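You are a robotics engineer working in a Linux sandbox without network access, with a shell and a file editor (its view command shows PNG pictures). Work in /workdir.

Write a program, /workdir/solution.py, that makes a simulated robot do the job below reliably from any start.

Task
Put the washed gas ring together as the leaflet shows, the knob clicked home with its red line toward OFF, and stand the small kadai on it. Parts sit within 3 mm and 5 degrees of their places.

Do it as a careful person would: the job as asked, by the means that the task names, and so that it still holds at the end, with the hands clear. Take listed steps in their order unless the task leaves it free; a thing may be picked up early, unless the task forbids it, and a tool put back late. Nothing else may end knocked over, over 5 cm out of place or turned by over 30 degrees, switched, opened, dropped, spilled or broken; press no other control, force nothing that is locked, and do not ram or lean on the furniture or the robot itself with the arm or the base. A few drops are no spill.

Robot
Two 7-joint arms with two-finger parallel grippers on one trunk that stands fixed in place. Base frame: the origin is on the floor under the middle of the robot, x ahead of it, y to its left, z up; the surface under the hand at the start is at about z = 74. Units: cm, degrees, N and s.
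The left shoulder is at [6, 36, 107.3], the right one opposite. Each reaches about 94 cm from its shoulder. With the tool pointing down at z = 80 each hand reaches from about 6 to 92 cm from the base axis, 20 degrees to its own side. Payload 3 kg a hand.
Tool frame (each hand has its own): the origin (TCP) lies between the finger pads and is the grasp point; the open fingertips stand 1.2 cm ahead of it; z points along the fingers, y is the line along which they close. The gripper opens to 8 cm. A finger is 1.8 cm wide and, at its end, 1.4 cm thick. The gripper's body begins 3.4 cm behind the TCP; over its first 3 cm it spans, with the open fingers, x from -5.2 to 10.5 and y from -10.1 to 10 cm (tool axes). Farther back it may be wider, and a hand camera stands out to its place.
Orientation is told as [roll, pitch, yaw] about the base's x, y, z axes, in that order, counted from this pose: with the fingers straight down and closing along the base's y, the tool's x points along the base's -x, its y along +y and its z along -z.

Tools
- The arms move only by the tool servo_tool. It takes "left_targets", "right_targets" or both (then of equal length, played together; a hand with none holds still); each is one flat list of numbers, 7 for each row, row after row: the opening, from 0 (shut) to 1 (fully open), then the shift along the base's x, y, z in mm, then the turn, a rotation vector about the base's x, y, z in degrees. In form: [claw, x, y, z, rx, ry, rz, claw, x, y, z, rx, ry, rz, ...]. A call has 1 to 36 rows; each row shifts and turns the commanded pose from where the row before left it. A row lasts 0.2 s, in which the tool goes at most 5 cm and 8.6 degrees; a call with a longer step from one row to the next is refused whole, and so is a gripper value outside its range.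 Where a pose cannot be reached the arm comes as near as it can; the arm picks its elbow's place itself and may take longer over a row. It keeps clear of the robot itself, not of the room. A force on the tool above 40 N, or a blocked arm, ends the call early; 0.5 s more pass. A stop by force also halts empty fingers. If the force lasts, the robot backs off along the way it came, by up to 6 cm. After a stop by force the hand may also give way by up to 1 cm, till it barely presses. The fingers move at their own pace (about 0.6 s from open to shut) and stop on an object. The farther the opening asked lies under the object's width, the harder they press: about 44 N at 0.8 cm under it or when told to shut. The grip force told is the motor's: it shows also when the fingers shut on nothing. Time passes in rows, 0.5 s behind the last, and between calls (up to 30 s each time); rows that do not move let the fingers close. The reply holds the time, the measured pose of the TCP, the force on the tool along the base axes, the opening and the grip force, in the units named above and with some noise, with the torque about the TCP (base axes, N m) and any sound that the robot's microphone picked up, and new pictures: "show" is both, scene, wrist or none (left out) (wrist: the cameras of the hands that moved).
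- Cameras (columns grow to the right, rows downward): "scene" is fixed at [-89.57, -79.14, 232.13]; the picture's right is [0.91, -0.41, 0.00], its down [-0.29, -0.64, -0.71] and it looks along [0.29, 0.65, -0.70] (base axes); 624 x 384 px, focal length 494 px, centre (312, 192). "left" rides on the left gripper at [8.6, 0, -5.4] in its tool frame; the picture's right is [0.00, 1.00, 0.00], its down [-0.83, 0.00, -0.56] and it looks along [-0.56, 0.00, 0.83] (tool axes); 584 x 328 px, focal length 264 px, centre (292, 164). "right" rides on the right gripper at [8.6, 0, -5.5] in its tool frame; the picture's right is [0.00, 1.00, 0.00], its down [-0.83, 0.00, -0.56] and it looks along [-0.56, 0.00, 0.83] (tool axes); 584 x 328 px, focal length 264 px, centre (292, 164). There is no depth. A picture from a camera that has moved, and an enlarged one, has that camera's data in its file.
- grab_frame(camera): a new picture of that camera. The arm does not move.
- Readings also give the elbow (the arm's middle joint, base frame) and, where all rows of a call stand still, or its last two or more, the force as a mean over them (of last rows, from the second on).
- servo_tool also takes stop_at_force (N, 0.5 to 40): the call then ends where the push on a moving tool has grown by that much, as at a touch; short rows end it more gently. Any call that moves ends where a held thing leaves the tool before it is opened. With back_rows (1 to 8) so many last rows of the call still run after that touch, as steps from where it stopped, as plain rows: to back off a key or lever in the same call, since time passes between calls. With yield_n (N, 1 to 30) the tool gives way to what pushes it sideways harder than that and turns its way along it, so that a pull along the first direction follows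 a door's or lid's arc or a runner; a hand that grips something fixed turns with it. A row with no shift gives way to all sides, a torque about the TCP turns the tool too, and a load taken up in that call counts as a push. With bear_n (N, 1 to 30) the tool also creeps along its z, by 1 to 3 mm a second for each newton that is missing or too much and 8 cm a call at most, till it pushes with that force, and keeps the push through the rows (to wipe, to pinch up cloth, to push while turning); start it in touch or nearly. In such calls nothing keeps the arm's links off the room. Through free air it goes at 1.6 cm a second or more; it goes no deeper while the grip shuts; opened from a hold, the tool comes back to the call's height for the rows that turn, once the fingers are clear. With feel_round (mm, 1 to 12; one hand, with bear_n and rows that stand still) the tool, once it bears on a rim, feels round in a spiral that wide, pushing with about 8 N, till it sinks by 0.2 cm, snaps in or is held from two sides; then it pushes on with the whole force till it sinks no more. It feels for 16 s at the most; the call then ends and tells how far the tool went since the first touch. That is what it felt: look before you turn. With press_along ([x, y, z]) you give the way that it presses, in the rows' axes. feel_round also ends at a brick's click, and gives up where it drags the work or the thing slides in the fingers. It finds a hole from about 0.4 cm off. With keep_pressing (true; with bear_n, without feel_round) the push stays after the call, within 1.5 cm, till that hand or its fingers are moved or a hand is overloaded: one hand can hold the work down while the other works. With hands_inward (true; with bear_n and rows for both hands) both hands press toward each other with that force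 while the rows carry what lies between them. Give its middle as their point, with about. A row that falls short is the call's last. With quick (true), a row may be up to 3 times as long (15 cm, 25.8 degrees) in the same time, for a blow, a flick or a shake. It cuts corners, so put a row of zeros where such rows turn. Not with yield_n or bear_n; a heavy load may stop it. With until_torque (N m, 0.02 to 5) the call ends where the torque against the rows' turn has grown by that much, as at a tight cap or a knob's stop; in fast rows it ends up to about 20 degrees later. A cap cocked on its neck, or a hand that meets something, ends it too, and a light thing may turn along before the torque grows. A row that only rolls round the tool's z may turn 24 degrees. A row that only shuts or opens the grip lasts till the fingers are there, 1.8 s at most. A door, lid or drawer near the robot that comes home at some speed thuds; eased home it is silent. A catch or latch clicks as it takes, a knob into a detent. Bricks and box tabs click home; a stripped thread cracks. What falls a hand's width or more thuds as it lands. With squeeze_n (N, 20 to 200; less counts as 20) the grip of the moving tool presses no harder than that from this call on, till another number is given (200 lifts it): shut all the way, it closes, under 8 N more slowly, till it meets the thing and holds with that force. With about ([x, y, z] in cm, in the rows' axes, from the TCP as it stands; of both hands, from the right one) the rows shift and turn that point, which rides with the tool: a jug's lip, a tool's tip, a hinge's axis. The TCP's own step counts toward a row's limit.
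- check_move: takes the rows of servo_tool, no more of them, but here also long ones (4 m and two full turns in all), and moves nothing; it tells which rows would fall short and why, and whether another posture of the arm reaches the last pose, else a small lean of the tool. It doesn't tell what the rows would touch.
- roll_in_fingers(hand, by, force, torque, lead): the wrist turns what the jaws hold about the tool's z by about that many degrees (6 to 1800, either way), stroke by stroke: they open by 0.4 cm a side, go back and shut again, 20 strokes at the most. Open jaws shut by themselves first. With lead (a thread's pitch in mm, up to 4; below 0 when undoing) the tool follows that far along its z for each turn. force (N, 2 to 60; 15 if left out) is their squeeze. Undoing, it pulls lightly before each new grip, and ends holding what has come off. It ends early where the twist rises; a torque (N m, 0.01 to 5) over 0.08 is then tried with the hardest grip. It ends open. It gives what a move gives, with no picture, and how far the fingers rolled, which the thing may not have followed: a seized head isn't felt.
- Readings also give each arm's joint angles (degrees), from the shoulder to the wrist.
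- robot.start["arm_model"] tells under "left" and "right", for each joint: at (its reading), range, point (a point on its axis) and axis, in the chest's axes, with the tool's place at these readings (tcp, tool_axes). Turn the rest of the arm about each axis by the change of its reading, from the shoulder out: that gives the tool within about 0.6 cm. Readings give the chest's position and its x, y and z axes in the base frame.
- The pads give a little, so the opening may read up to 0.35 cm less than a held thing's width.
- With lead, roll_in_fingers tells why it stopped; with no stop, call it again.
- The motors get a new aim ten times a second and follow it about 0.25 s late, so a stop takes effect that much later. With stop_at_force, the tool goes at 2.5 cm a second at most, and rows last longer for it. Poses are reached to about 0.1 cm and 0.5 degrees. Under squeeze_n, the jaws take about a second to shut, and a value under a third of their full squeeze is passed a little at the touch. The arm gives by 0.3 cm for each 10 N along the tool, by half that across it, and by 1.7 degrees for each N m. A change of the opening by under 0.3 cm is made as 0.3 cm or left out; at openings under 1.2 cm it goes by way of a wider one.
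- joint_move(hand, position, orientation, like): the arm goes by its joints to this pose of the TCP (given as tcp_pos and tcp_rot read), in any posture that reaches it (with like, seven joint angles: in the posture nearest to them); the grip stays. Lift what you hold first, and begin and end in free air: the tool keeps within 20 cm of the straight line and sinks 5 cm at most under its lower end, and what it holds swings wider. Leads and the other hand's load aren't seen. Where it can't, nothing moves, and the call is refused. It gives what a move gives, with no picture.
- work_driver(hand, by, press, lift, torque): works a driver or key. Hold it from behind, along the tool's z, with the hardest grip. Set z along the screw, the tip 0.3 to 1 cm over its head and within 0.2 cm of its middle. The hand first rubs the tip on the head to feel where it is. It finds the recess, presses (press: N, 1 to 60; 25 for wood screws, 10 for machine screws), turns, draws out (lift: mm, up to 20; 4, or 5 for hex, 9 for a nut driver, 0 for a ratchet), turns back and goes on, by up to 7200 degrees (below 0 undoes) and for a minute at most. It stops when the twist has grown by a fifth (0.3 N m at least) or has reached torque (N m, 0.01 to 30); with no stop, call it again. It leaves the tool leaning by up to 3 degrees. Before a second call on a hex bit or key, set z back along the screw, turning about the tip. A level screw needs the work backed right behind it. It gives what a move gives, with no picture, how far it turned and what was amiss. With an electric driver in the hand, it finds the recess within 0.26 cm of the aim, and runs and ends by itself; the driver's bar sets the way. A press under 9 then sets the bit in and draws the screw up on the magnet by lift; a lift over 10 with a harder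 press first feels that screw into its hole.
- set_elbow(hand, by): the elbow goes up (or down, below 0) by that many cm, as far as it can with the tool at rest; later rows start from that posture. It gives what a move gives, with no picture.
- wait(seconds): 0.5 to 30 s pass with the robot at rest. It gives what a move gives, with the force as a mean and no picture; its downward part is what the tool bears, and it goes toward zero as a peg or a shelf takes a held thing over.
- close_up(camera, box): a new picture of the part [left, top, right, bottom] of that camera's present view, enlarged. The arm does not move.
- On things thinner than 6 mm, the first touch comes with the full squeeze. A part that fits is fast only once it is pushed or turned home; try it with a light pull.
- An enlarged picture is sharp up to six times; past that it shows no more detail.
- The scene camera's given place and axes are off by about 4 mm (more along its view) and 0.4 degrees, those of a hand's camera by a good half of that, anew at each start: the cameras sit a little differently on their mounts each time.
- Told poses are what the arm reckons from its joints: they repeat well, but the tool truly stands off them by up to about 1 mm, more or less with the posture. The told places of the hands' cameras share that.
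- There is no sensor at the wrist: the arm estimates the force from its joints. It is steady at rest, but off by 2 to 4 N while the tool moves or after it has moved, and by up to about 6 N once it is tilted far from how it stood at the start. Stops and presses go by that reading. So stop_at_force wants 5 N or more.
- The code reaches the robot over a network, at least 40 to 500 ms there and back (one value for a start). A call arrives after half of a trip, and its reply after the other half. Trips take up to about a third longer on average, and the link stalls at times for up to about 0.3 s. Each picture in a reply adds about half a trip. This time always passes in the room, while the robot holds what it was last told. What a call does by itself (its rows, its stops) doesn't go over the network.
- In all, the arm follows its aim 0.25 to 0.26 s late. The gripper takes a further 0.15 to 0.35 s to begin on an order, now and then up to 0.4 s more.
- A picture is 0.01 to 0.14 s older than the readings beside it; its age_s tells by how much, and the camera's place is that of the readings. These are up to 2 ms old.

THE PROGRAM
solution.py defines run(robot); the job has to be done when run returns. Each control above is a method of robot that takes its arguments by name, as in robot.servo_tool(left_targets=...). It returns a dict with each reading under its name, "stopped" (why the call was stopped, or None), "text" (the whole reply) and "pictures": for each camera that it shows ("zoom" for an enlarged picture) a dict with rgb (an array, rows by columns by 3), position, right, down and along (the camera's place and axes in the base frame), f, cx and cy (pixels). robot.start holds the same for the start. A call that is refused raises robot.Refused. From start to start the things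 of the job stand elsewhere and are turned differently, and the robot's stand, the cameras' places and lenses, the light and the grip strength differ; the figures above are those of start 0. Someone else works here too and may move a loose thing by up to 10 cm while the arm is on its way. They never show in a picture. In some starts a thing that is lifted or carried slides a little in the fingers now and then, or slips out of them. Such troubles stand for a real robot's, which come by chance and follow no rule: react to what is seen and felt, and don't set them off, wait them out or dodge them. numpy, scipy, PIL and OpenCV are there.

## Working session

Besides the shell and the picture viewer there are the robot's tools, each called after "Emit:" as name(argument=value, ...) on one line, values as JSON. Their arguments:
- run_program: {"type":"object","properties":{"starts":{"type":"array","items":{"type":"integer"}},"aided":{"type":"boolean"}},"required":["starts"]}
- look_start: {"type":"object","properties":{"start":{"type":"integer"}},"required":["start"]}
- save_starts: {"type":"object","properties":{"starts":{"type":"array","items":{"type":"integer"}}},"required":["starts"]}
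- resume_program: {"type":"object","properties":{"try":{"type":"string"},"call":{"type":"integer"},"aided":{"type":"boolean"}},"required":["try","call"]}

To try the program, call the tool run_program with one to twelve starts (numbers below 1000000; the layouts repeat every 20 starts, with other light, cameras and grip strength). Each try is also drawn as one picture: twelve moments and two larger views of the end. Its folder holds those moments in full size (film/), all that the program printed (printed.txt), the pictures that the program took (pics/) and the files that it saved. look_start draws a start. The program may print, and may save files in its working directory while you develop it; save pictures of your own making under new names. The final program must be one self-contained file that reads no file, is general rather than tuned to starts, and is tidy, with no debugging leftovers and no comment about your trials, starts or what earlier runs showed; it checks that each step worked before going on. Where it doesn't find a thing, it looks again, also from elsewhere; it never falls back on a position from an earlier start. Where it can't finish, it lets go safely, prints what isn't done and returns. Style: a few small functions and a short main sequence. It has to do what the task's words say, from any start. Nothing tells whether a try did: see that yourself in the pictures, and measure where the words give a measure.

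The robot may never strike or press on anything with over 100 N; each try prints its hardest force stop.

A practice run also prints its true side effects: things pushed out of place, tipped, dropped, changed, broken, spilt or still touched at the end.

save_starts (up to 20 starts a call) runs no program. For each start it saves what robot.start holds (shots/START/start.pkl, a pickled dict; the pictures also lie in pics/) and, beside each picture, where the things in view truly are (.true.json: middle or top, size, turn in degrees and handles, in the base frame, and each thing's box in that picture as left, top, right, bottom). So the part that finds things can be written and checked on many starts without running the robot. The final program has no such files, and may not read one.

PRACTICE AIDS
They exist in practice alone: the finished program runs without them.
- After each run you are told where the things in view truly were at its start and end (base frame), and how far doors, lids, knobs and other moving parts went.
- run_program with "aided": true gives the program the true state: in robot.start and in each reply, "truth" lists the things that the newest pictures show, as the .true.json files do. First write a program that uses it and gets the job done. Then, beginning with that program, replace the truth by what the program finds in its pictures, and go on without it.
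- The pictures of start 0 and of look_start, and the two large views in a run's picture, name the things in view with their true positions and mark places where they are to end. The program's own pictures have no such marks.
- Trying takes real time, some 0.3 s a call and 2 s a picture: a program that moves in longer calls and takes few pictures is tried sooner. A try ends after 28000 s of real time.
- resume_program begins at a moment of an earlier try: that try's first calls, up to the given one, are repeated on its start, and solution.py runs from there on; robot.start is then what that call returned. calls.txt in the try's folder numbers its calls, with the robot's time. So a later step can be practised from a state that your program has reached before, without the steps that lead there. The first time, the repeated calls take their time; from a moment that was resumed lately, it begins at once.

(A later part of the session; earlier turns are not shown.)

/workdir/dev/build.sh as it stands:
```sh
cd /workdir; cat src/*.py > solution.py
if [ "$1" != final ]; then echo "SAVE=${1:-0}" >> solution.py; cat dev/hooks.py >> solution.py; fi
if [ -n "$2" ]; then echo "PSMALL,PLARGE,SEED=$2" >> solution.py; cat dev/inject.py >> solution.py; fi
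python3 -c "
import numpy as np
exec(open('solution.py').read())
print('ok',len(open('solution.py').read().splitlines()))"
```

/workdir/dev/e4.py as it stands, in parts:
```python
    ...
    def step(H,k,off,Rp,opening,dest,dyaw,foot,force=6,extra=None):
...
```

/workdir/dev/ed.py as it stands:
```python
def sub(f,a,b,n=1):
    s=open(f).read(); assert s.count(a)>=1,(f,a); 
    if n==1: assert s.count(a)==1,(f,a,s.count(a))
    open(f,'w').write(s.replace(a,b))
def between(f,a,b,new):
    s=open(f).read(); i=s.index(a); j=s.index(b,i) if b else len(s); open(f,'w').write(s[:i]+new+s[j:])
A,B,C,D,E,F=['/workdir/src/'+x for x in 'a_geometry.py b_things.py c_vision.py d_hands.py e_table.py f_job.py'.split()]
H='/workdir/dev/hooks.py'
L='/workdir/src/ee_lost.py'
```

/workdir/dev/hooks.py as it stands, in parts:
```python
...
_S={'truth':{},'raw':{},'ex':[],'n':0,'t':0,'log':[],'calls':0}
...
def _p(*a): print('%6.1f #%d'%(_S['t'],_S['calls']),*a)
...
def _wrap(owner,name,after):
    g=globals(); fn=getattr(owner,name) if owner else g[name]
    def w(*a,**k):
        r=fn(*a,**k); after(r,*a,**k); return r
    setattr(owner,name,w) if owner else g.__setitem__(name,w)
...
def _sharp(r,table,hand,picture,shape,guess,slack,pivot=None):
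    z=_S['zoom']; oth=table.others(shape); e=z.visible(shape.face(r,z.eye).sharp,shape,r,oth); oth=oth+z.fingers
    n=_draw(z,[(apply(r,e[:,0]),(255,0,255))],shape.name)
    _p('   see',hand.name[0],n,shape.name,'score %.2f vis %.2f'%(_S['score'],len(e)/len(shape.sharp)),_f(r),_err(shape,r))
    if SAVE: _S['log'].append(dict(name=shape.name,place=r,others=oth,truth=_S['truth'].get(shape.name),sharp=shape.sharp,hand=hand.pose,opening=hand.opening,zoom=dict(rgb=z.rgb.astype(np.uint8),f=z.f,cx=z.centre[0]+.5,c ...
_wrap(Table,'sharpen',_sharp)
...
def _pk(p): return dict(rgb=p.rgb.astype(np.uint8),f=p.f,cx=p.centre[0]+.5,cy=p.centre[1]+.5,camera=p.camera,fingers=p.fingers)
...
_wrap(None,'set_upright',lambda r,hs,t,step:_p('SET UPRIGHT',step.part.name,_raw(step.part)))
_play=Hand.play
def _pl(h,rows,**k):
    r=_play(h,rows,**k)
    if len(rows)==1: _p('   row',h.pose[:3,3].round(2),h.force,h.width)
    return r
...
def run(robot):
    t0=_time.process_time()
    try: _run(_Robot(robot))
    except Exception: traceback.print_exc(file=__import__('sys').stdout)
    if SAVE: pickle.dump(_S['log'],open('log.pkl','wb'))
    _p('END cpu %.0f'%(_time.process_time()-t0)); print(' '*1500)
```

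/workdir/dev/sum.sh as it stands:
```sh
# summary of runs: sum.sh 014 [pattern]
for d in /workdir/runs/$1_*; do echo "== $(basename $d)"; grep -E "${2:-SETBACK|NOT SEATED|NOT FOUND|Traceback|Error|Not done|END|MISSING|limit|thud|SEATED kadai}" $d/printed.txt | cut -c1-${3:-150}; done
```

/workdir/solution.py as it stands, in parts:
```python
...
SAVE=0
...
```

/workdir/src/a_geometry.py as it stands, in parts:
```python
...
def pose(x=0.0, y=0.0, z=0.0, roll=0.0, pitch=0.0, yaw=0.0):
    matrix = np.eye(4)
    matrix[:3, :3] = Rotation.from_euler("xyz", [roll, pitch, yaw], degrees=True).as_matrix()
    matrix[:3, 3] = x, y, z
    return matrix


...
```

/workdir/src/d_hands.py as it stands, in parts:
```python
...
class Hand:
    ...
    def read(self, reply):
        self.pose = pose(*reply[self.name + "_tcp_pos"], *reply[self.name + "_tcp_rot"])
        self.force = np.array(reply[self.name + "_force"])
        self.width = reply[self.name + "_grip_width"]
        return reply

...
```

Emit:
run_program(starts=[23,27,29,30,31,32,33,36], aided=true)

```text
start 23: the program ran to its end; ended at 444 s after 305 calls; force stops 0; side effects: none; picture: runs/025_start23/film.png
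truly, at the start (base frame, cm): single gas ring middle [53.4, 12.6, 78.2], turned -100.0 degrees; round drip tray middle [41.9, 51.2, 75.0], turned -88.0 degrees; grey burner base middle [44.9, -7.7, 75.5], turned -17.0 degrees; brass flame ring middle [38.8, -16.2, 75.0], turned 180.0 degrees; black burner top middle [46.1, -21.6, 75.1], turned -94.0 degrees; four prong pot rest middle [60.2, 51.1, 77.4], turned -95.0 degrees; small aluminium kadai middle [59.8, -19.5, 77.5], turned -94.0 degrees; black gas ring knob middle [46.8, -28.3, 75.6], turned -90.0 degrees; teal drying tray middle [51.8, -18.9, 74.6], turned -94.0 degrees; gas ring leaflet middle [82.7, 13.0, 87.3], turned -90.0 degrees; yellow napkin middle [71.1, -45.9, 74.6], its own corners [[63.7, -45.8, 74.1], [53.4, -55.4, 74.2], [72.1, -39.7, 74.2], [90.5, -39.3, 74.9]], 54% lying open
truly, at the end (base frame, cm): single gas ring middle [53.4, 12.6, 78.2], turned -100.0 degrees; round drip tray middle [56.2, 12.0, 80.6], turned -101.0 degrees; grey burner base middle [56.2, 12.1, 82.3], turned -1.0 degrees; brass flame ring middle [56.2, 12.2, 83.5], turned 179.0 degrees; black burner top middle [56.3, 12.2, 84.2], turned -73.0 degrees; four prong pot rest middle [56.1, 12.2, 83.0], turned -100.0 degrees; small aluminium kadai middle [56.5, 12.1, 89.1], turned -101.0 degrees; black gas ring knob middle [42.4, 6.8, 81.5], turned -100.0 degrees; blue drying tray middle [51.3, 46.2, 74.6], turned -88.0 degrees
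 0.09] yaw 0.0 truetilt 0
 416.3 #284    open 0 w 0.27 F [0.3 0.  1.9]
 418.3 #287    see r o058 kadai score 0.67 vis 0.27 [59.79 -19.35 76.37 | 0.1 -0.6 -3.6]  err [-0.01  0.05  0.07] yaw 0.4 truetilt 0
 418.3 #287    held [0.29 -6.32 -5.88 | 4.8 17.6 -76.2] was [0.00 -6.27 -5.86 | 3.8 18.6 -78.1] w 0.27
 424.9 #292    see r o059 kadai score 0.70 vis 0.26 [55.90 16.57 91.76 | 0.1 0.1 -9.8]  err [0.   0.07 0.16] yaw 2.2 truetilt 0
 424.9 #293    see r o060 stove score 0.41 vis 0.20 [43.38 9.86 79.99 | -0.0 0.0 -9.0]  err [ 0.36 -0.31 -0.01] yaw 1.0 truetilt 0
 426.9 #296    see r o061 kadai score 0.71 vis 0.26 [56.53 12.04 89.20 | -0.5 -0.2 -8.8]  err [ 0.03 -0.06  0.2 ] yaw 1.2 truetilt 1
 433.6 #300    open 2.8 w 2.78 F [ 0.7 -1.1  0.9]
 437.5 #304    see r o062 kadai score 0.60 vis 0.79 [56.43 11.98 86.01 | 0.0 0.0 -10.2]  err [-0.07 -0.12  0.01] yaw 0.8 truetilt 0
 437.5 #304 SEATED kadai [-0.03 -0.08 0.02 | 0.0 0.0 -1.2] TRUE [0.35 0.04 0.  ] yaw -1 tilt 0
 444.3 #305 END cpu 63

start 27: the program ran to its end; ended at 338 s after 241 calls; force stops 0; side effects: none; picture: runs/025_start27/film.png
truly, at the start (base frame, cm): single gas ring middle [66.5, 8.0, 78.2], turned -101.0 degrees; round drip tray middle [54.3, 47.4, 75.0], turned -90.0 degrees; grey burner base middle [56.5, -13.2, 75.5], turned -90.0 degrees; brass flame ring middle [49.5, -19.2, 75.0], turned -90.0 degrees; black burner top middle [56.5, -25.2, 75.1], turned -90.0 degrees; four prong pot rest middle [71.0, 38.6, 77.4], turned -90.0 degrees; small aluminium kadai middle [70.0, -22.0, 77.5], turned -90.0 degrees; black gas ring knob middle [60.4, -38.8, 75.2], turned 173.0 degrees; teal drying tray middle [62.0, -22.0, 74.6], turned -90.0 degrees
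truly, at the end (base frame, cm): single gas ring middle [66.5, 8.0, 78.2], turned -101.0 degrees; round drip tray middle [69.1, 7.5, 80.6], turned -103.0 degrees; grey burner base middle [69.2, 7.5, 82.3], turned -101.0 degrees; brass flame ring middle [69.2, 7.6, 83.5], turned -98.0 degrees; black burner top middle [69.2, 7.6, 84.2], turned -90.0 degrees; four prong pot rest middle [69.2, 7.6, 83.0], turned -100.0 degrees; small aluminium kadai middle [69.3, 7.5, 89.1], turned -103.0 degrees; black gas ring knob middle [55.4, 2.6, 81.5], turned -100.0 degrees
 yaw 0.5 truetilt 0
 307.7 #220    open 0 w 0.29 F [-0.2 -1.7  0.5]
 309.7 #223    see r o047 kadai score 0.66 vis 0.30 [70.04 -21.89 76.44 | 0.3 -0.5 -0.1]  err [0.04 0.01 0.14] yaw -0.1 truetilt 0
 309.7 #223    held [0.20 -6.31 -5.83 | -3.2 18.1 -100.3] was [-0.00 -6.27 -5.86 | -3.8 18.6 -101.9] w 0.29
 316.7 #228    see r o048 kadai score 0.73 vis 0.30 [67.45 11.66 91.64 | 0.2 -0.3 -10.8]  err [0.05 0.06 0.04] yaw 1.2 truetilt 0
 316.7 #229    see r o049 stove score 0.58 vis 0.30 [56.08 5.86 79.96 | -0.0 0.0 -11.0]  err [ 0.    0.11 -0.04] yaw -0.0 truetilt 0
 319.4 #232    see r o050 kadai score 0.74 vis 0.30 [69.28 7.45 89.16 | -0.5 -0.1 -11.6]  err [0.08 0.05 0.16] yaw 1.4 truetilt 1
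 327.2 #236    open 2.8 w 2.79 F [-0.2 -0.9  2.7]
 331.1 #240    see r o051 kadai score 0.61 vis 0.83 [69.26 7.56 86.08 | -0.0 0.0 -10.4]  err [-0.04  0.06  0.08] yaw 2.6 truetilt 0
 331.1 #240 SEATED kadai [0.01 -0.03 0.12 | -0.0 0.0 0.7] TRUE [0.05 0.03 0.  ] yaw -2 tilt 0
 338.0 #241 END cpu 33

start 29: the program ran to its end; ended at 502 s after 291 calls; force stops 0; side effects: none; picture: runs/025_start29/film.png
truly, at the start (base frame, cm): single gas ring middle [57.3, 18.4, 78.2], turned -176.0 degrees; round drip tray middle [42.9, 58.6, 75.0], turned -97.0 degrees; grey burner base middle [46.5, -3.2, 75.5], turned -90.0 degrees; brass flame ring middle [38.5, -7.9, 75.0], turned -170.0 degrees; black burner top middle [46.5, -15.2, 75.1], turned -90.0 degrees; four prong pot rest middle [58.5, 47.9, 77.4], turned -97.0 degrees; small aluminium kadai middle [60.0, -12.0, 77.5], turned -90.0 degrees; black gas ring knob middle [37.0, -20.6, 75.6], turned -50.0 degrees; teal drying tray middle [52.0, -12.0, 74.6], turned -90.0 degrees; yellow napkin middle [71.1, -40.9, 74.6], its own corners [[63.7, -40.8, 74.1], [53.4, -50.4, 74.2], [72.1, -34.7, 74.2], [90.5, -34.3, 74.9]], 54% lying open; gas ring leaflet middle [81.2, 9.3, 87.3], turned -90.0 degrees
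truly, at the end (base frame, cm): single gas ring middle [57.3, 18.4, 78.2], turned -176.0 degrees; round drip tray middle [57.5, 15.6, 80.6], turned -94.0 degrees; four prong pot rest middle [57.6, 15.6, 83.0], turned -86.0 degrees; small aluminium kadai middle [57.6, 15.7, 89.1], turned 8.0 degrees; black gas ring knob middle [49.2, 27.7, 81.5], turned -177.0 degrees; blue drying tray middle [51.4, 52.4, 74.6], turned -97.0 degrees
w -3.1 truetilt 0
 466.8 #270    open 0 w 0.29 F [ 1.2 -2.1  2.3]
 469.0 #273    see l o056 kadai score 0.79 vis 0.26 [59.94 -12.24 76.47 | 0.6 -0.7 -2.7]  err [0.04 0.06 0.27] yaw 0.3 truetilt 1
 469.0 #273    held [0.34 6.33 -5.91 | 3.5 17.9 98.8] was [-0.00 6.27 -5.86 | 3.8 18.6 101.9] w 0.29
 478.2 #278    see l o057 kadai score 0.72 vis 0.26 [61.37 13.58 91.86 | -0.2 -0.4 94.4]  err [-0.03  0.08  0.06] yaw -3.6 truetilt 0
 478.2 #279    see l o058 stove score 0.57 vis 0.22 [52.35 27.92 79.99 | -0.0 0.0 -85.3]  err [-0.07  0.04 -0.01] yaw 0.7 truetilt 0
 481.6 #282    see l o059 kadai score 0.68 vis 0.26 [57.65 15.65 89.18 | 0.2 0.1 94.5]  err [-0.05  0.05  0.18] yaw -3.5 truetilt 1
 490.3 #286    open 2.8 w 2.78 F [ 1.7 -1.6  0. ]
 494.7 #290    see l o060 kadai score 0.61 vis 0.83 [57.60 15.76 86.04 | -0.0 -0.0 98.1]  err [-0.    0.06  0.04] yaw 0.1 truetilt 0
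 494.7 #290 SEATED kadai [0.05 -0.02 0.05 | -0.0 -0.0 3.4] TRUE [-0.08  0.1   0.  ] yaw 4 tilt 0
 501.5 #291 END cpu 59

start 30: the program ran to its end; ended at 400 s after 267 calls; force stops 0; side effects: none; picture: runs/025_start30/film.png
truly, at the start (base frame, cm): single gas ring middle [54.0, 22.9, 78.2], turned -84.0 degrees; round drip tray middle [46.7, 60.5, 75.0], turned -93.0 degrees; grey burner base middle [51.9, 2.9, 75.5], turned -90.0 degrees; brass flame ring middle [44.9, -3.1, 75.0], turned -90.0 degrees; black burner top middle [51.9, -9.1, 75.1], turned -90.0 degrees; four prong pot rest middle [63.0, 50.9, 77.4], turned -93.0 degrees; small aluminium kadai middle [65.4, -5.9, 77.5], turned -90.0 degrees; black gas ring knob middle [43.7, -16.5, 75.6], turned -4.0 degrees; teal drying tray middle [57.4, -5.9, 74.6], turned -90.0 degrees; gas ring leaflet middle [87.5, 19.7, 87.3], turned -92.0 degrees; blue drying tray middle [55.6, 54.9, 74.6], turned -93.0 degrees
truly, at the end (base frame, cm): single gas ring middle [54.0, 22.9, 78.2], turned -84.0 degrees; round drip tray middle [56.7, 23.3, 80.6], turned -84.0 degrees; four prong pot rest middle [56.7, 23.3, 83.0], turned -84.0 degrees; small aluminium kadai middle [56.8, 23.4, 89.1], turned -84.0 degrees; black gas ring knob middle [45.0, 14.4, 81.5], turned -83.0 degrees; blue drying tray middle [55.6, 54.9, 74.6], turned -93.0 degrees
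5.2 #244    see l o050 kadai score 0.71 vis 0.51 [65.41 -5.93 74.44 | -0.0 -0.0 0.1]  err [ 0.01 -0.03  0.04] yaw 0.1 truetilt 0
 371.4 #246    open 0 w 0.3 F [-0.1 -1.2  0.1]
 373.4 #249    see l o051 kadai score 0.79 vis 0.29 [65.42 -6.01 76.47 | -0.1 -0.9 -0.1]  err [ 0.12 -0.01  0.17] yaw -0.1 truetilt 1
 380.1 #254    see l o052 kadai score 0.71 vis 0.30 [56.07 18.84 91.66 | 0.1 0.1 6.8]  err [-0.03  0.04  0.06] yaw -0.2 truetilt 0
 380.1 #255    see l o053 stove score 0.53 vis 0.41 [44.65 17.80 80.00 | -0.0 0.0 6.4]  err [-0.04  0.1  -0.  ] yaw 0.4 truetilt 0
 382.8 #258    see l o054 kadai score 0.70 vis 0.30 [56.77 23.35 89.23 | -0.1 -0.2 6.4]  err [ 0.07 -0.05  0.03] yaw 0.4 truetilt 0
 390.5 #262    open 2.8 w 2.77 F [ 0.3 -0.5  0.8]
 394.6 #266    see l o055 kadai score 0.58 vis 0.80 [56.70 23.43 86.00 | 0.0 0.0 6.2]  err [-0.1   0.03  0.  ] yaw 0.2 truetilt 0
 394.6 #266 SEATED kadai [0.01 0.04 0.01 | 0.0 0.0 -0.3] TRUE [0.05 0.19 0.  ] yaw 0 tilt 0
 400.1 #267 END cpu 47

start 31: the program ran to its end; ended at 430 s after 267 calls; force stops 0; side effects: none; picture: runs/025_start31/film.png
truly, at the start (base frame, cm): single gas ring middle [45.5, 13.2, 78.2], turned 101.0 degrees; round drip tray middle [38.0, 49.9, 75.0], turned -93.0 degrees; grey burner base middle [42.5, -9.0, 75.5], turned -95.0 degrees; brass flame ring middle [35.0, -14.4, 75.0], turned -95.0 degrees; black burner top middle [41.5, -21.0, 75.1], turned -95.0 degrees; four prong pot rest middle [54.4, 40.3, 77.4], turned -93.0 degrees; small aluminium kadai middle [55.2, -18.9, 77.5], turned -95.0 degrees; black gas ring knob middle [34.6, -28.3, 75.6], turned 110.0 degrees; gas ring leaflet middle [78.0, 13.0, 87.3], turned -90.0 degrees; yellow napkin middle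 [66.1, -45.9, 74.6], its own corners [[58.7, -45.8, 74.1], [48.4, -55.4, 74.2], [67.1, -39.7, 74.2], [85.5, -39.3, 74.9]], 54% lying open; teal drying tray middle [47.2, -18.2, 74.6], turned -95.0 degrees; blue drying tray middle [47.0, 44.3, 74.6], turned -93.0 degrees
truly, at the end (base frame, cm): single gas ring middle [45.5, 13.2, 78.2], turned 101.0 degrees; round drip tray middle [42.7, 12.8, 80.6], turned -83.0 degrees; grey burner base middle [42.8, 12.8, 82.3], turned -85.0 degrees; brass flame ring middle [42.8, 12.8, 83.5], turned -85.0 degrees; black burner top middle [42.9, 12.8, 84.2], turned -79.0 degrees; four prong pot rest middle [42.8, 12.9, 83.0], turned -80.0 degrees; small aluminium kadai middle [42.9, 12.8, 89.1], turned -79.0 degrees; blue drying tray middle [47.0, 44.3, 74.6], turned -93.0 degrees
5 | -0.0 -0.0 -4.9]  err [0.01 0.1  0.05] yaw 0.1 truetilt 0
 398.2 #246    open 0 w 0.29 F [ 0.7 -0.2  1.1]
 400.4 #249    see l o052 kadai score 0.79 vis 0.28 [55.14 -18.87 76.52 | 0.3 -0.8 -4.8]  err [0.04 0.03 0.32] yaw 0.2 truetilt 1
 408.1 #254    see l o053 kadai score 0.74 vis 0.29 [42.61 8.36 91.53 | -0.0 -0.1 10.4]  err [0.01 0.06 0.03] yaw -0.6 truetilt 0
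 408.1 #255    see l o054 stove score 0.53 vis 0.26 [54.49 19.29 79.95 | -0.0 0.0 -169.6]  err [ 0.17  0.1  -0.05] yaw -0.6 truetilt 0
 411.4 #258    see l o055 kadai score 0.73 vis 0.29 [42.81 12.90 89.17 | -0.1 0.1 10.5]  err [ 0.01 -0.    0.07] yaw -0.5 truetilt 0
 418.4 #261    feel off [ 0.03 -0.08  0.13] F [0.3 0.3 0. ]
 420.0 #262    open 2.8 w 2.79 F [ 0.9  0.  -0.2]
 424.2 #266    see l o056 kadai score 0.59 vis 0.81 [42.83 12.88 86.02 | 0.0 -0.0 10.6]  err [-0.07  0.08  0.02] yaw -0.4 truetilt 0
 424.2 #266 SEATED kadai [-0.03 0.01 0.08 | 0.0 -0.0 0.2] TRUE [-0.16 -0.11  0.  ] yaw 0 tilt 0
 430.3 #267 END cpu 42

start 32: the program ran to its end; ended at 334 s after 250 calls; force stops 0; side effects: none; picture: runs/025_start32/film.png
truly, at the start (base frame, cm): single gas ring middle [55.8, 23.3, 78.2], turned -80.0 degrees; round drip tray middle [42.5, 59.8, 75.0], turned -92.0 degrees; grey burner base middle [47.9, 1.0, 75.5], turned -94.0 degrees; brass flame ring middle [40.5, -4.5, 75.0], turned -94.0 degrees; black burner top middle [47.1, -11.0, 75.1], turned -94.0 degrees; four prong pot rest middle [59.0, 50.3, 77.4], turned -92.0 degrees; small aluminium kadai middle [60.8, -8.7, 77.5], turned -94.0 degrees; black gas ring knob middle [45.8, -19.3, 75.6], turned 49.0 degrees; teal drying tray middle [52.8, -8.1, 74.6], turned -94.0 degrees; yellow napkin middle [71.1, -36.0, 74.6], its own corners [[63.6, -35.8, 74.1], [53.4, -45.4, 74.2], [72.1, -29.8, 74.2], [90.5, -29.3, 74.9]], 54% lying open; gas ring leaflet middle [83.0, 23.0, 87.3], turned -90.0 degrees; blue drying tray middle [51.5, 54.2, 74.6], turned -92.0 degrees
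truly, at the end (base frame, cm): single gas ring middle [55.8, 23.3, 78.2], turned -80.0 degrees; round drip tray middle [58.5, 23.8, 80.6], turned -82.0 degrees; grey burner base middle [58.5, 23.9, 82.3], turned -81.0 degrees; four prong pot rest middle [58.6, 24.0, 83.0], turned -79.0 degrees; small aluminium kadai middle [58.5, 23.9, 89.1], turned -79.0 degrees; black gas ring knob middle [47.5, 14.2, 81.5], turned -79.0 degrees
.01] yaw -0.2 truetilt 0
 306.8 #229    open 0 w 0.29 F [-0.2 -0.6  0.9]
 308.7 #232    see l o050 kadai score 0.80 vis 0.25 [60.76 -8.76 76.48 | -0.2 -1.0 -4.1]  err [ 0.06 -0.06  0.18] yaw -0.1 truetilt 1
 308.7 #232    held [0.06 6.32 -5.74 | -4.0 17.8 77.8] was [-0.00 6.27 -5.86 | -3.8 18.6 78.1] w 0.29
 314.9 #237    see l o051 kadai score 0.73 vis 0.24 [58.24 19.49 91.61 | 0.1 0.2 10.6]  err [-0.06 -0.01  0.11] yaw -0.4 truetilt 1
 314.9 #238    see l o052 stove score 0.53 vis 0.41 [46.92 17.46 79.96 | -0.0 0.0 10.7]  err [ 0.04 -0.01 -0.04] yaw 0.7 truetilt 0
 317.3 #241    see l o053 kadai score 0.71 vis 0.25 [58.61 23.95 89.12 | 0.1 0.2 10.7]  err [0.01 0.05 0.12] yaw -0.3 truetilt 1
 324.2 #245    open 2.8 w 2.79 F [-1.1  0.4  1.2]
 328.1 #249    see l o054 kadai score 0.60 vis 0.80 [58.53 23.93 86.06 | 0.0 0.0 10.6]  err [0.03 0.03 0.06] yaw -0.4 truetilt 0
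 328.1 #249 SEATED kadai [0.01 0.01 0.10 | 0.0 0.0 -0.0] TRUE [-0.03  0.11  0.  ] yaw 1 tilt 0
 333.6 #250 END cpu 42

start 33: the program ran to its end; ended at 333 s after 231 calls; force stops 0; side effects: none; picture: runs/025_start33/film.png
truly, at the start (base frame, cm): single gas ring middle [56.1, 27.8, 78.2], turned -85.0 degrees; round drip tray middle [41.8, 62.4, 75.0], turned -86.0 degrees; grey burner base middle [47.1, 6.5, 75.5], turned -91.0 degrees; brass flame ring middle [40.0, 0.7, 75.0], turned -91.0 degrees; black burner top middle [46.9, -5.5, 75.1], turned -91.0 degrees; four prong pot rest middle [59.2, 54.9, 77.4], turned -86.0 degrees; small aluminium kadai middle [60.4, -2.6, 77.5], turned -91.0 degrees; black gas ring knob middle [37.9, -13.4, 75.6], turned 179.0 degrees; teal drying tray middle [52.4, -2.4, 74.6], turned -91.0 degrees; gas ring leaflet middle [82.9, 31.3, 87.3], turned -88.0 degrees; yellow napkin middle [71.1, -30.9, 74.6], its own corners [[63.7, -30.8, 74.1], [53.4, -40.4, 74.2], [72.1, -24.7, 74.2], [90.5, -24.3, 74.9]], 54% lying open; blue drying tray middle [51.4, 58.0, 74.6], turned -86.0 degrees
truly, at the end (base frame, cm): single gas ring middle [56.1, 27.8, 78.2], turned -85.0 degrees; round drip tray middle [58.8, 28.1, 80.6], turned -80.0 degrees; four prong pot rest middle [58.8, 28.2, 83.0], turned -84.0 degrees; small aluminium kadai middle [58.8, 28.2, 89.1], turned -85.0 degrees; black gas ring knob middle [47.0, 19.5, 81.5], turned -85.0 degrees; blue drying tray middle [51.4, 58.0, 74.6], turned -86.0 degrees
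0.08] yaw -0.5 truetilt 0
 301.5 #210    open 0 w 0.29 F [-1.  -1.8  0.8]
 303.6 #213    see l o046 kadai score 0.74 vis 0.31 [60.47 -2.57 76.41 | 0.4 -0.7 -1.1]  err [0.07 0.03 0.11] yaw -0.1 truetilt 1
 303.6 #213    held [-0.09 6.32 -5.76 | -10.2 15.4 55.5] was [-0.00 6.27 -5.86 | -10.8 15.7 54.8] w 0.29
 310.9 #218    see l o047 kadai score 0.69 vis 0.30 [59.88 23.89 91.63 | 0.1 -0.0 5.2]  err [ 0.08 -0.01  0.03] yaw 0.2 truetilt 0
 310.9 #219    see l o048 stove score 0.55 vis 0.40 [46.68 22.79 79.93 | -0.0 0.0 5.4]  err [-0.02  0.03 -0.07] yaw 0.4 truetilt 0
 314.1 #222    see l o049 kadai score 0.70 vis 0.30 [58.76 28.10 89.10 | -0.2 -0.3 5.7]  err [0.06 0.   0.1 ] yaw 0.7 truetilt 0
 322.6 #226    open 2.8 w 2.78 F [ 1.2 -1.2  0.9]
 326.9 #230    see l o050 kadai score 0.59 vis 0.82 [58.73 28.17 86.01 | 0.0 0.0 5.0]  err [-0.07 -0.03  0.01] yaw 0.0 truetilt 0
 326.9 #230 SEATED kadai [-0.09 0.02 0.09 | 0.0 0.0 -0.3] TRUE [-0.07  0.15  0.  ] yaw 0 tilt 0
 332.5 #231 END cpu 30

start 36: the program ran to its end; ended at 300 s after 230 calls; force stops 0; side effects: none; picture: runs/025_start36/film.png
truly, at the start (base frame, cm): single gas ring middle [48.2, 23.2, 78.2], turned -82.0 degrees; round drip tray middle [36.8, 62.7, 75.0], turned -91.0 degrees; grey burner base middle [41.1, 1.0, 75.5], turned -88.0 degrees; brass flame ring middle [33.8, 1.4, 75.0], turned 94.0 degrees; black burner top middle [41.6, -11.0, 75.1], turned -88.0 degrees; four prong pot rest middle [53.5, 53.7, 77.4], turned -91.0 degrees; small aluminium kadai middle [55.0, -7.2, 77.5], turned -88.0 degrees; teal drying tray middle [47.0, -7.5, 74.6], turned -88.0 degrees; blue drying tray middle [46.0, 57.4, 74.6], turned -91.0 degrees; gas ring leaflet middle [78.3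, 21.0, 87.3], turned -89.0 degrees; yellow napkin middle [66.1, -36.0, 74.6], its own corners [[58.6, -35.8, 74.1], [48.4, -45.4, 74.2], [67.1, -29.8, 74.2], [85.5, -29.3, 74.9]], 54% lying open
truly, at the end (base frame, cm): single gas ring middle [48.2, 23.2, 78.2], turned -82.0 degrees; round drip tray middle [50.9, 23.5, 80.6], turned -77.0 degrees; four prong pot rest middle [50.9, 23.7, 83.0], turned -82.0 degrees; small aluminium kadai middle [50.9, 23.7, 89.1], turned -81.0 degrees; black gas ring knob middle [39.5, 14.4, 81.5], turned -82.0 degrees; blue drying tray middle [46.0, 57.4, 74.6], turned -91.0 degrees
 -0.02] yaw -0.1 truetilt 0
 274.0 #209    open 0 w 0.29 F [-0.2  0.5  0.7]
 275.9 #212    see l o046 kadai score 0.73 vis 0.29 [54.94 -7.30 76.48 | 0.2 -0.8 1.9]  err [0.04 0.   0.18] yaw -0.1 truetilt 1
 275.9 #212    held [0.10 6.31 -5.74 | -10.7 15.0 54.2] was [-0.00 6.27 -5.86 | -10.8 15.7 54.8] w 0.29
 282.1 #217    see l o047 kadai score 0.73 vis 0.29 [52.22 19.42 91.65 | 0.1 -0.0 7.9]  err [0.02 0.02 0.05] yaw -1.1 truetilt 0
 282.1 #218    see l o048 stove score 0.54 vis 0.42 [39.05 17.74 79.96 | -0.0 0.0 8.1]  err [-0.03  0.07 -0.04] yaw 0.1 truetilt 0
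 284.4 #221    see l o049 kadai score 0.73 vis 0.29 [50.98 23.73 89.19 | 0.4 0.1 8.3]  err [-0.02  0.03  0.09] yaw -0.7 truetilt 0
 291.6 #225    open 2.8 w 2.78 F [-0.1  0.1 -0.2]
 295.3 #229    see l o050 kadai score 0.63 vis 0.83 [50.81 23.73 86.02 | 0.0 0.0 8.7]  err [-0.09  0.03  0.02] yaw -0.3 truetilt 0
 295.3 #229 SEATED kadai [-0.10 0.05 0.06 | 0.0 0.0 0.6] TRUE [-0.05  0.11  0.  ] yaw 1 tilt 0
 300.2 #230 END cpu 30
```

```bash
cd /workdir; sh dev/sum.sh 025 "SETBACK|NOT SEATED|NOT FOUND|Traceback|Not done|MISSING|thud|EXAMINE|UPRIGHT|lean [1-9][05] |row .*\[.* [2-3][0-9]\." 150; echo; grep -h "SEATED" runs/025_*/printed.txt | awk '{$1="";$2="";print}' | sed 's/\[.*TRUE/ /' | sort | cut -c1-70 | awk '{printf "%s |", $0} NR%3==0{print ""}'
```

```text
== 025_start23
 105.2 #81 SETBACK the part has slipped out of the fingers [38.84, -16.24, 86.54]
 151.1 #101 EXAMINE flame ring ['o018'] score 0.65 (array([ 38.7, -16.6,  74.9]), 'tilt 0') true [38.7, -16.6, 75.0] tilt 0 age 0
 231.7 #151 SETBACK the part has slipped out of the fingers [55.87, 10.94, 92.82]
 276.3 #171 EXAMINE burner top ['o031'] score 0.49 (array([55. ,  7.3, 82.6]), 'tilt 42') true [55.0, 7.5, 82.4] tilt 44 age 0
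 358.9 #236 grip knob right [46.57 -28.71 76.31 | 0.0 -15.0 71.1] seat [42.52 6.93 80.30 | 0.0 0.0 80.3] lean 15 z 1.91 clear 0.6
== 025_start27
== 025_start29
 122.8 #77 SETBACK the part has slipped out of the fingers [38.55, -7.89, 77.75]
 171.4 #97 EXAMINE flame ring ['o017'] score 0.70 (array([38.5, -7.9, 75. ]), 'tilt 0') true [38.5, -7.9, 75.0] tilt 0 age 0
 297.9 #172 SETBACK the part has slipped out of the fingers [54.54, 53.01, 84.64]
 345.9 #192 EXAMINE pot rest ['o037'] score 0.57 (array([57.9, 48.7, 74.7]), 'tilt 0') true [57.9, 48.7, 77.4] tilt 0 age 0
 434.8 #249    row [49.18 27.56 82.4 ] [-2.   0.6 -0.8] 2.75
 435.9 #250    row [49.19 27.56 82.38] [-2.4  0.7  1.6] 2.75
 436.9 #251    row [49.19 27.56 82.35] [-2.8  0.9  4.6] 2.75
 437.9 #252    row [49.2  27.56 82.32] [-3.6  1.3  7.4] 2.75
 438.9 #253    row [49.21 27.56 82.32] [-4.6  1.6 10.2] 2.75
 439.9 #254    row [49.21 27.57 82.3 ] [-5.8  1.9 12.9] 2.75
 440.9 #255    row [49.16 27.59 82.21] [-6.4  3.4 14.3] 2.75
== 025_start30
 150.1 #110 SETBACK the part has slipped out of the fingers [51.95, -9.1, 80.97]
 197.6 #130 EXAMINE burner top ['o025'] score 0.72 (array([52.2, -8. , 75.3]), 'tilt 0') true [52.2, -8.0, 75.1] tilt 0 age 0
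== 025_start31
  39.4 #21 SETBACK the part has slipped out of the fingers [37.94, 49.86, 81.09]
  83.3 #41 EXAMINE drip tray ['o004'] score 0.66 (array([38. , 50.1, 74.8]), 'tilt 2') true [38.1, 50.0, 75.0] tilt 0 age 0
 364.4 #225    row [53.77 22.47 82.42] [-0.9  0.2  1.1] 2.74
 365.4 #226    row [53.78 22.46 82.4 ] [-1.4  0.6  5. ] 2.74
 366.4 #227    row [53.8  22.46 82.39] [-2.3  1.1  7.2] 2.74
 367.4 #228    row [53.81 22.47 82.38] [-3.3  1.6  9.6] 2.74
 368.4 #229    row [53.81 22.47 82.38] [-1.7  1.4 11.4] 2.74
 369.4 #230    row [53.83 22.45 82.36] [-4.9  2.1 14.5] 2.74
 370.4 #231    row [53.78 22.49 82.27] [-2.4  2.6 13.4] 2.74
== 025_start32
  20.9 #13 SETBACK the drip tray has been moved [42.59, 59.78, 79.55]
  61.9 #33 EXAMINE drip tray ['o003'] score 0.66 (array([42.9, 56.8, 74.9]), 'tilt 2') true [43.0, 56.8, 75.0] tilt 0 age 0
== 025_start33
 275.4 #195    row [47.   19.45 82.57] [-7.6  1.2 20.5] 2.75
== 025_start36
  92.4 #70 grip flame ring right [33.50 1.27 75.86 | 0.0 -15.0 50.0] seat [50.98 23.61 82.77 | -0.0 0.0 7.7] lean 15 z 1.46 clear 0.1

  SEATED burner base   [ 0.02 -0.01 0. ] yaw 0 tilt 0 |  SEATED burner base   [ 0.07 -0.11 0. ] yaw 0 tilt 0 |  SEATED burner base   [-0.03 0.11 0. ] yaw 0 tilt 0 |
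  SEATED burner base   [-0.04 -0.03 0. ] yaw 0 tilt 0 |  SEATED burner base   [-0.04 0.01 0. ] yaw 0 tilt 0 |  SEATED burner base   [-0.06 0.01 0. ] yaw 0 tilt 0 |
  SEATED burner base   [-0.06 0.11 0. ] yaw 0 tilt 0 |  SEATED burner base   [-0.07 0.05 0. ] yaw 0 tilt 0 |  SEATED burner top   [ 0.04 -0. 0. ] yaw 0 tilt 0 |
  SEATED burner top   [-0.03 0.11 0. ] yaw 0 tilt 0 |  SEATED burner top   [-0.08 0.1 0. ] yaw 0 tilt 0 |  SEATED burner top   [-0.16 -0.11 0. ] yaw 0 tilt 0 |
  SEATED burner top   [-0.16 0.09 0. ] yaw 0 tilt 0 |  SEATED burner top   [-0.17 0.16 0. ] yaw 0 tilt 0 |  SEATED burner top   [0.05 0.19 0. ] yaw 0 tilt 0 |
  SEATED burner top   [0.14 0.1 0. ] yaw 0 tilt 0 |  SEATED drip tray   [ 0.02 -0.01 0. ] yaw 0 tilt 0 |  SEATED drip tray   [ 0.03 -0.15 0. ] yaw 0 tilt 0 |
  SEATED drip tray   [ 0.05 -0.02 0. ] yaw 0 tilt 0 |  SEATED drip tray   [-0.04 0.01 0. ] yaw 0 tilt 0 |  SEATED drip tray   [-0.06 0.11 0. ] yaw 0 tilt 0 |
  SEATED drip tray   [-0.07 -0.09 0. ] yaw 0 tilt 0 |  SEATED drip tray   [-0.08 -0.05 0. ] yaw 0 tilt 0 |  SEATED drip tray   [-0.14 -0. 0. ] yaw 0 tilt 0 |
  SEATED flame ring   [ 0.04 -0. 0. ] yaw 0 tilt 0 |  SEATED flame ring   [ 0.07 -0.11 0. ] yaw 0 tilt 0 |  SEATED flame ring   [-0.06 -0.13 0. ] yaw 0 tilt 0 |
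  SEATED flame ring   [-0.06 0.11 0. ] yaw 0 tilt 0 |  SEATED flame ring   [-0.07 0.15 0. ] yaw 0 tilt 0 |  SEATED flame ring   [-0.08 0.1 0. ] yaw 0 tilt 0 |
  SEATED flame ring   [0.04 0.1 0. ] yaw 0 tilt 0 |  SEATED flame ring   [0.07 0.09 0. ] yaw 0 tilt 0 |  SEATED kadai   [-0.03 0.11 0. ] yaw 1 tilt 0 |
  SEATED kadai   [-0.05 0.11 0. ] yaw 1 tilt 0 |  SEATED kadai   [-0.07 0.15 0. ] yaw 0 tilt 0 |  SEATED kadai   [-0.08 0.1 0. ] yaw 4 tilt 0 |
  SEATED kadai   [-0.16 -0.11 0. ] yaw 0 tilt 0 |  SEATED kadai   [0.05 0.03 0. ] yaw -2 tilt 0 |  SEATED kadai   [0.05 0.19 0. ] yaw 0 tilt 0 |
  SEATED kadai   [0.35 0.04 0. ] yaw -1 tilt 0 |  SEATED knob   [ 0.02 -0.01 0. ] yaw 0 tilt 0 |  SEATED knob   [-0. 0.04 0. ] yaw 0 tilt 0 |
  SEATED knob   [-0.01 0.04 0. ] yaw 1 tilt 0 |  SEATED knob   [-0.02 -0.05 0. ] yaw 1 tilt 0 |  SEATED knob   [-0.12 0.03 0. ] yaw 0 tilt 0 |
  SEATED knob   [0.05 0.1 0. ] yaw -1 tilt 0 |  SEATED knob   [0.07 0.04 0. ] yaw -1 tilt 0 |  SEATED knob   [0.08 0.07 0. ] yaw 1 tilt 0 |
  SEATED pot rest   [-0.22 -0.1 0. ] yaw -1 tilt 0 |  SEATED pot rest   [0. 0.09 0. ] yaw -0 tilt 0 |  SEATED pot rest   [0.03 0.12 0. ] yaw 1 tilt 0 |
  SEATED pot rest   [0.04 0.11 0. ] yaw -0 tilt 0 |  SEATED pot rest   [0.06 0.15 0. ] yaw 1 tilt 0 |  SEATED pot rest   [0.08 0.05 0. ] yaw 0 tilt 0 |
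  SEATED pot rest   [0.11 0.18 0. ] yaw -0 tilt 0 |  SEATED pot rest   [0.2 0.07 0. ] yaw 1 tilt 0 |
```

```bash
cd /workdir && grep -h "stove score" runs/025_start23/printed.txt | cut -c1-150; grep -h "kadai score" runs/025_start29/printed.txt | cut -c1-150;  python3 - <<'E'
from PIL import Image
import glob,numpy as np
fs=[glob.glob(f'/workdir/runs/025_start{s}/o{n:03d}*')[0] for s,n in ((23,59),(23,60),(23,62),(29,55),(29,57),(29,58))]
ims=[np.array(Image.open(f).resize((584,328))) for f in fs]
Image.fromarray(np.vstack([np.hstack(ims[:3]),np.hstack(ims[3:])])).save('pics/a.png')
E
```

```text
  38.0 #25    see l o005 stove score 0.57 vis 0.64 [43.04 10.11 79.99 | -0.0 0.0 -10.1]  err [ 0.02 -0.05 -0.01] yaw -0.1 truetilt 0
  73.1 #55    see l o012 stove score 0.68 vis 0.72 [43.08 10.11 79.97 | -0.0 0.0 -10.0]  err [ 0.06 -0.06 -0.03] yaw 0.0 truetilt 0
 189.0 #122    see l o025 stove score 0.52 vis 0.71 [43.07 10.28 79.99 | -0.0 0.0 -10.9]  err [ 0.05  0.12 -0.01] yaw -0.9 truetilt 0
 305.4 #193    see l o039 stove score 0.51 vis 0.75 [43.12 10.08 80.00 | -0.0 0.0 -9.5]  err [ 0.1  -0.08 -0.  ] yaw 0.5 truetilt 0
 339.7 #222    see l o046 stove score 0.41 vis 0.62 [43.08 10.18 80.00 | -0.0 0.0 -9.7]  err [0.06 0.02 0.  ] yaw 0.3 truetilt 0
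 381.5 #254    see r o053 stove score 0.48 vis 0.48 [42.93 10.07 79.99 | -0.0 0.0 -9.6]  err [-0.09 -0.09 -0.01] yaw 0.4 truetilt 0
 424.9 #293    see r o060 stove score 0.41 vis 0.20 [43.38 9.86 79.99 | -0.0 0.0 -9.0]  err [ 0.36 -0.31 -0.01] yaw 1.0 truetilt 0
 453.2 #265    see l o054 kadai score 0.65 vis 0.80 [60.00 -11.97 74.48 | -0.0 0.0 -0.6]  err [0.   0.03 0.08] yaw -0.6 truetilt 0
 460.1 #268    see l o055 kadai score 0.70 vis 0.51 [60.02 -11.89 74.45 | -0.0 -0.0 -3.1]  err [0.02 0.11 0.05] yaw -3.1 truetilt 0
 469.0 #273    see l o056 kadai score 0.79 vis 0.26 [59.94 -12.24 76.47 | 0.6 -0.7 -2.7]  err [0.04 0.06 0.27] yaw 0.3 truetilt 1
 478.2 #278    see l o057 kadai score 0.72 vis 0.26 [61.37 13.58 91.86 | -0.2 -0.4 94.4]  err [-0.03  0.08  0.06] yaw -3.6 truetilt 0
 481.6 #282    see l o059 kadai score 0.68 vis 0.26 [57.65 15.65 89.18 | 0.2 0.1 94.5]  err [-0.05  0.05  0.18] yaw -3.5 truetilt 1
 494.7 #290    see l o060 kadai score 0.61 vis 0.83 [57.60 15.76 86.04 | -0.0 -0.0 98.1]  err [-0.    0.06  0.04] yaw 0.1 truetilt 0
```

View /workdir/pics/a.png

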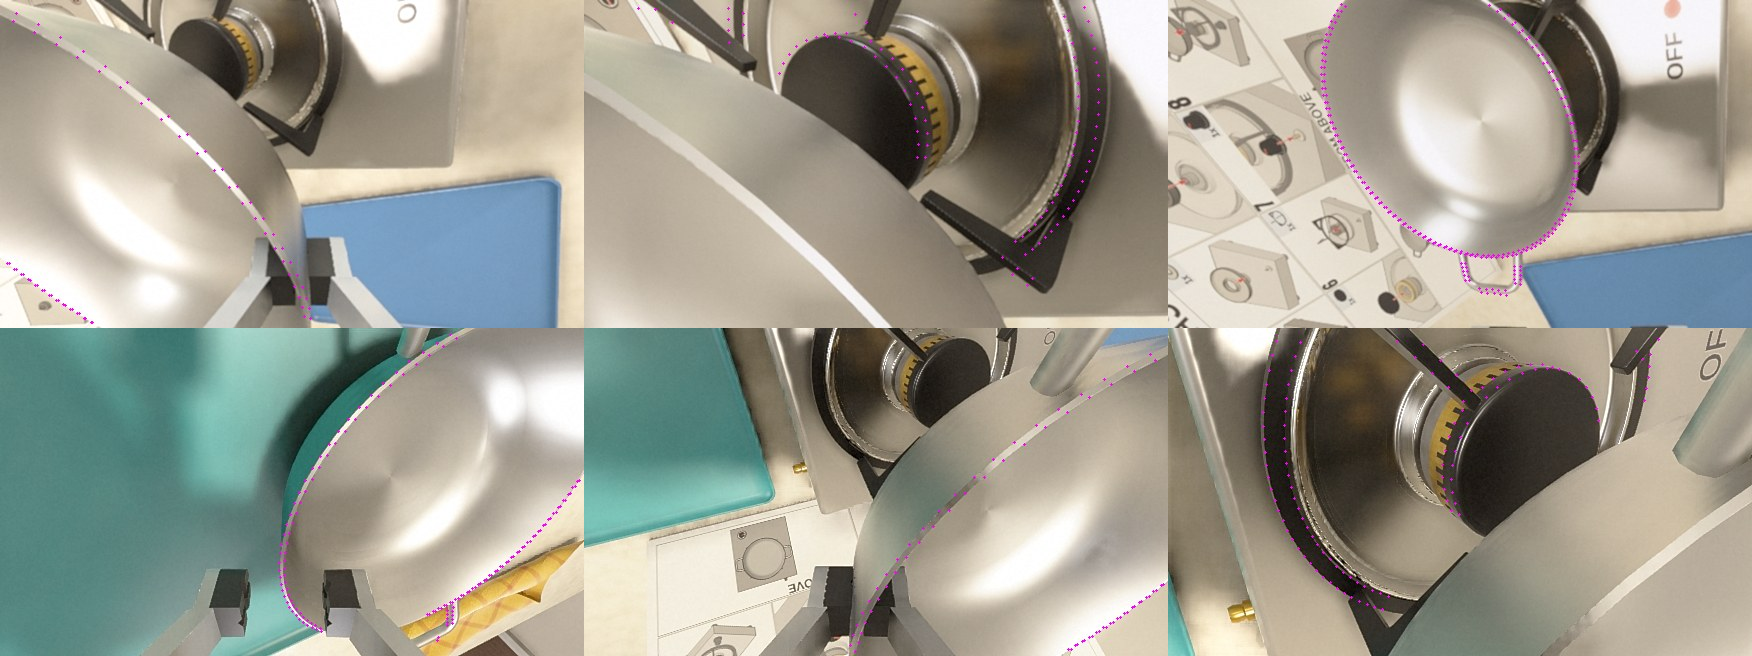

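```bash
cd /workdir && df -h . | tail -1; du -sh runs; python3 - <<'E'
exec(open('dev/ed.py').read())
s=open(H).read()
i=s.index("    if SAVE: _S['log'].append"); j=s.index("\n",i)
s=s[:i].rstrip('\n')+s[j:]
s=s.replace("_play=Hand.play","""def _logged(name):
    fn=getattr(Table,name)
    def w(t,h,p,s,*a):
        e=dict(kind=name,name=s.name,args=a,places={k.name:v for k,v in t.places.items()},fitted=list(_S.setdefault('fitted',[])),hand=h.pose,side=h.name,picture=_pk(p),t=_S['t'],caller=traceback.extract_stack()[-3].name)
        _S['zoom']=None
        try:
            return fn(t,h,p,s,*a)
        finally:
            if SAVE and s.name in ('stove','pot rest','kadai'):
                _S['log'].append(dict(e,zoom=_S['zoom'] and _pk(_S['zoom']),truth=_S['truth'].get(s.name),result=t.places.get(s)))
    setattr(Table,name,w)
_logged('refine'); _logged('find_in_hand')
_wrap(Table,'mark_fitted',lambda r,t,step:_S.setdefault('fitted',[]).append((step.part.name,t.stove.bodies[-1][1])))
_play=Hand.play""")
s=s.replace("(_p('   row',","(_p('   row',").replace("if len(rows)==1: _p('   row',h.pose[:3,3].round(2),h.force,h.width)","if len(rows)==1 and r.get('heard'): _p('   row',h.pose[:3,3].round(2),h.force,h.width)")
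s=s.replace("print(' '*1500)","print((' '*150+'\\n')*14)")
open(H,'w').write(s)
E
sh dev/build.sh 1
```

```text
/dev/vda        252G  5.9G   76G   8% /
4.3G	runs
ok 1225
```

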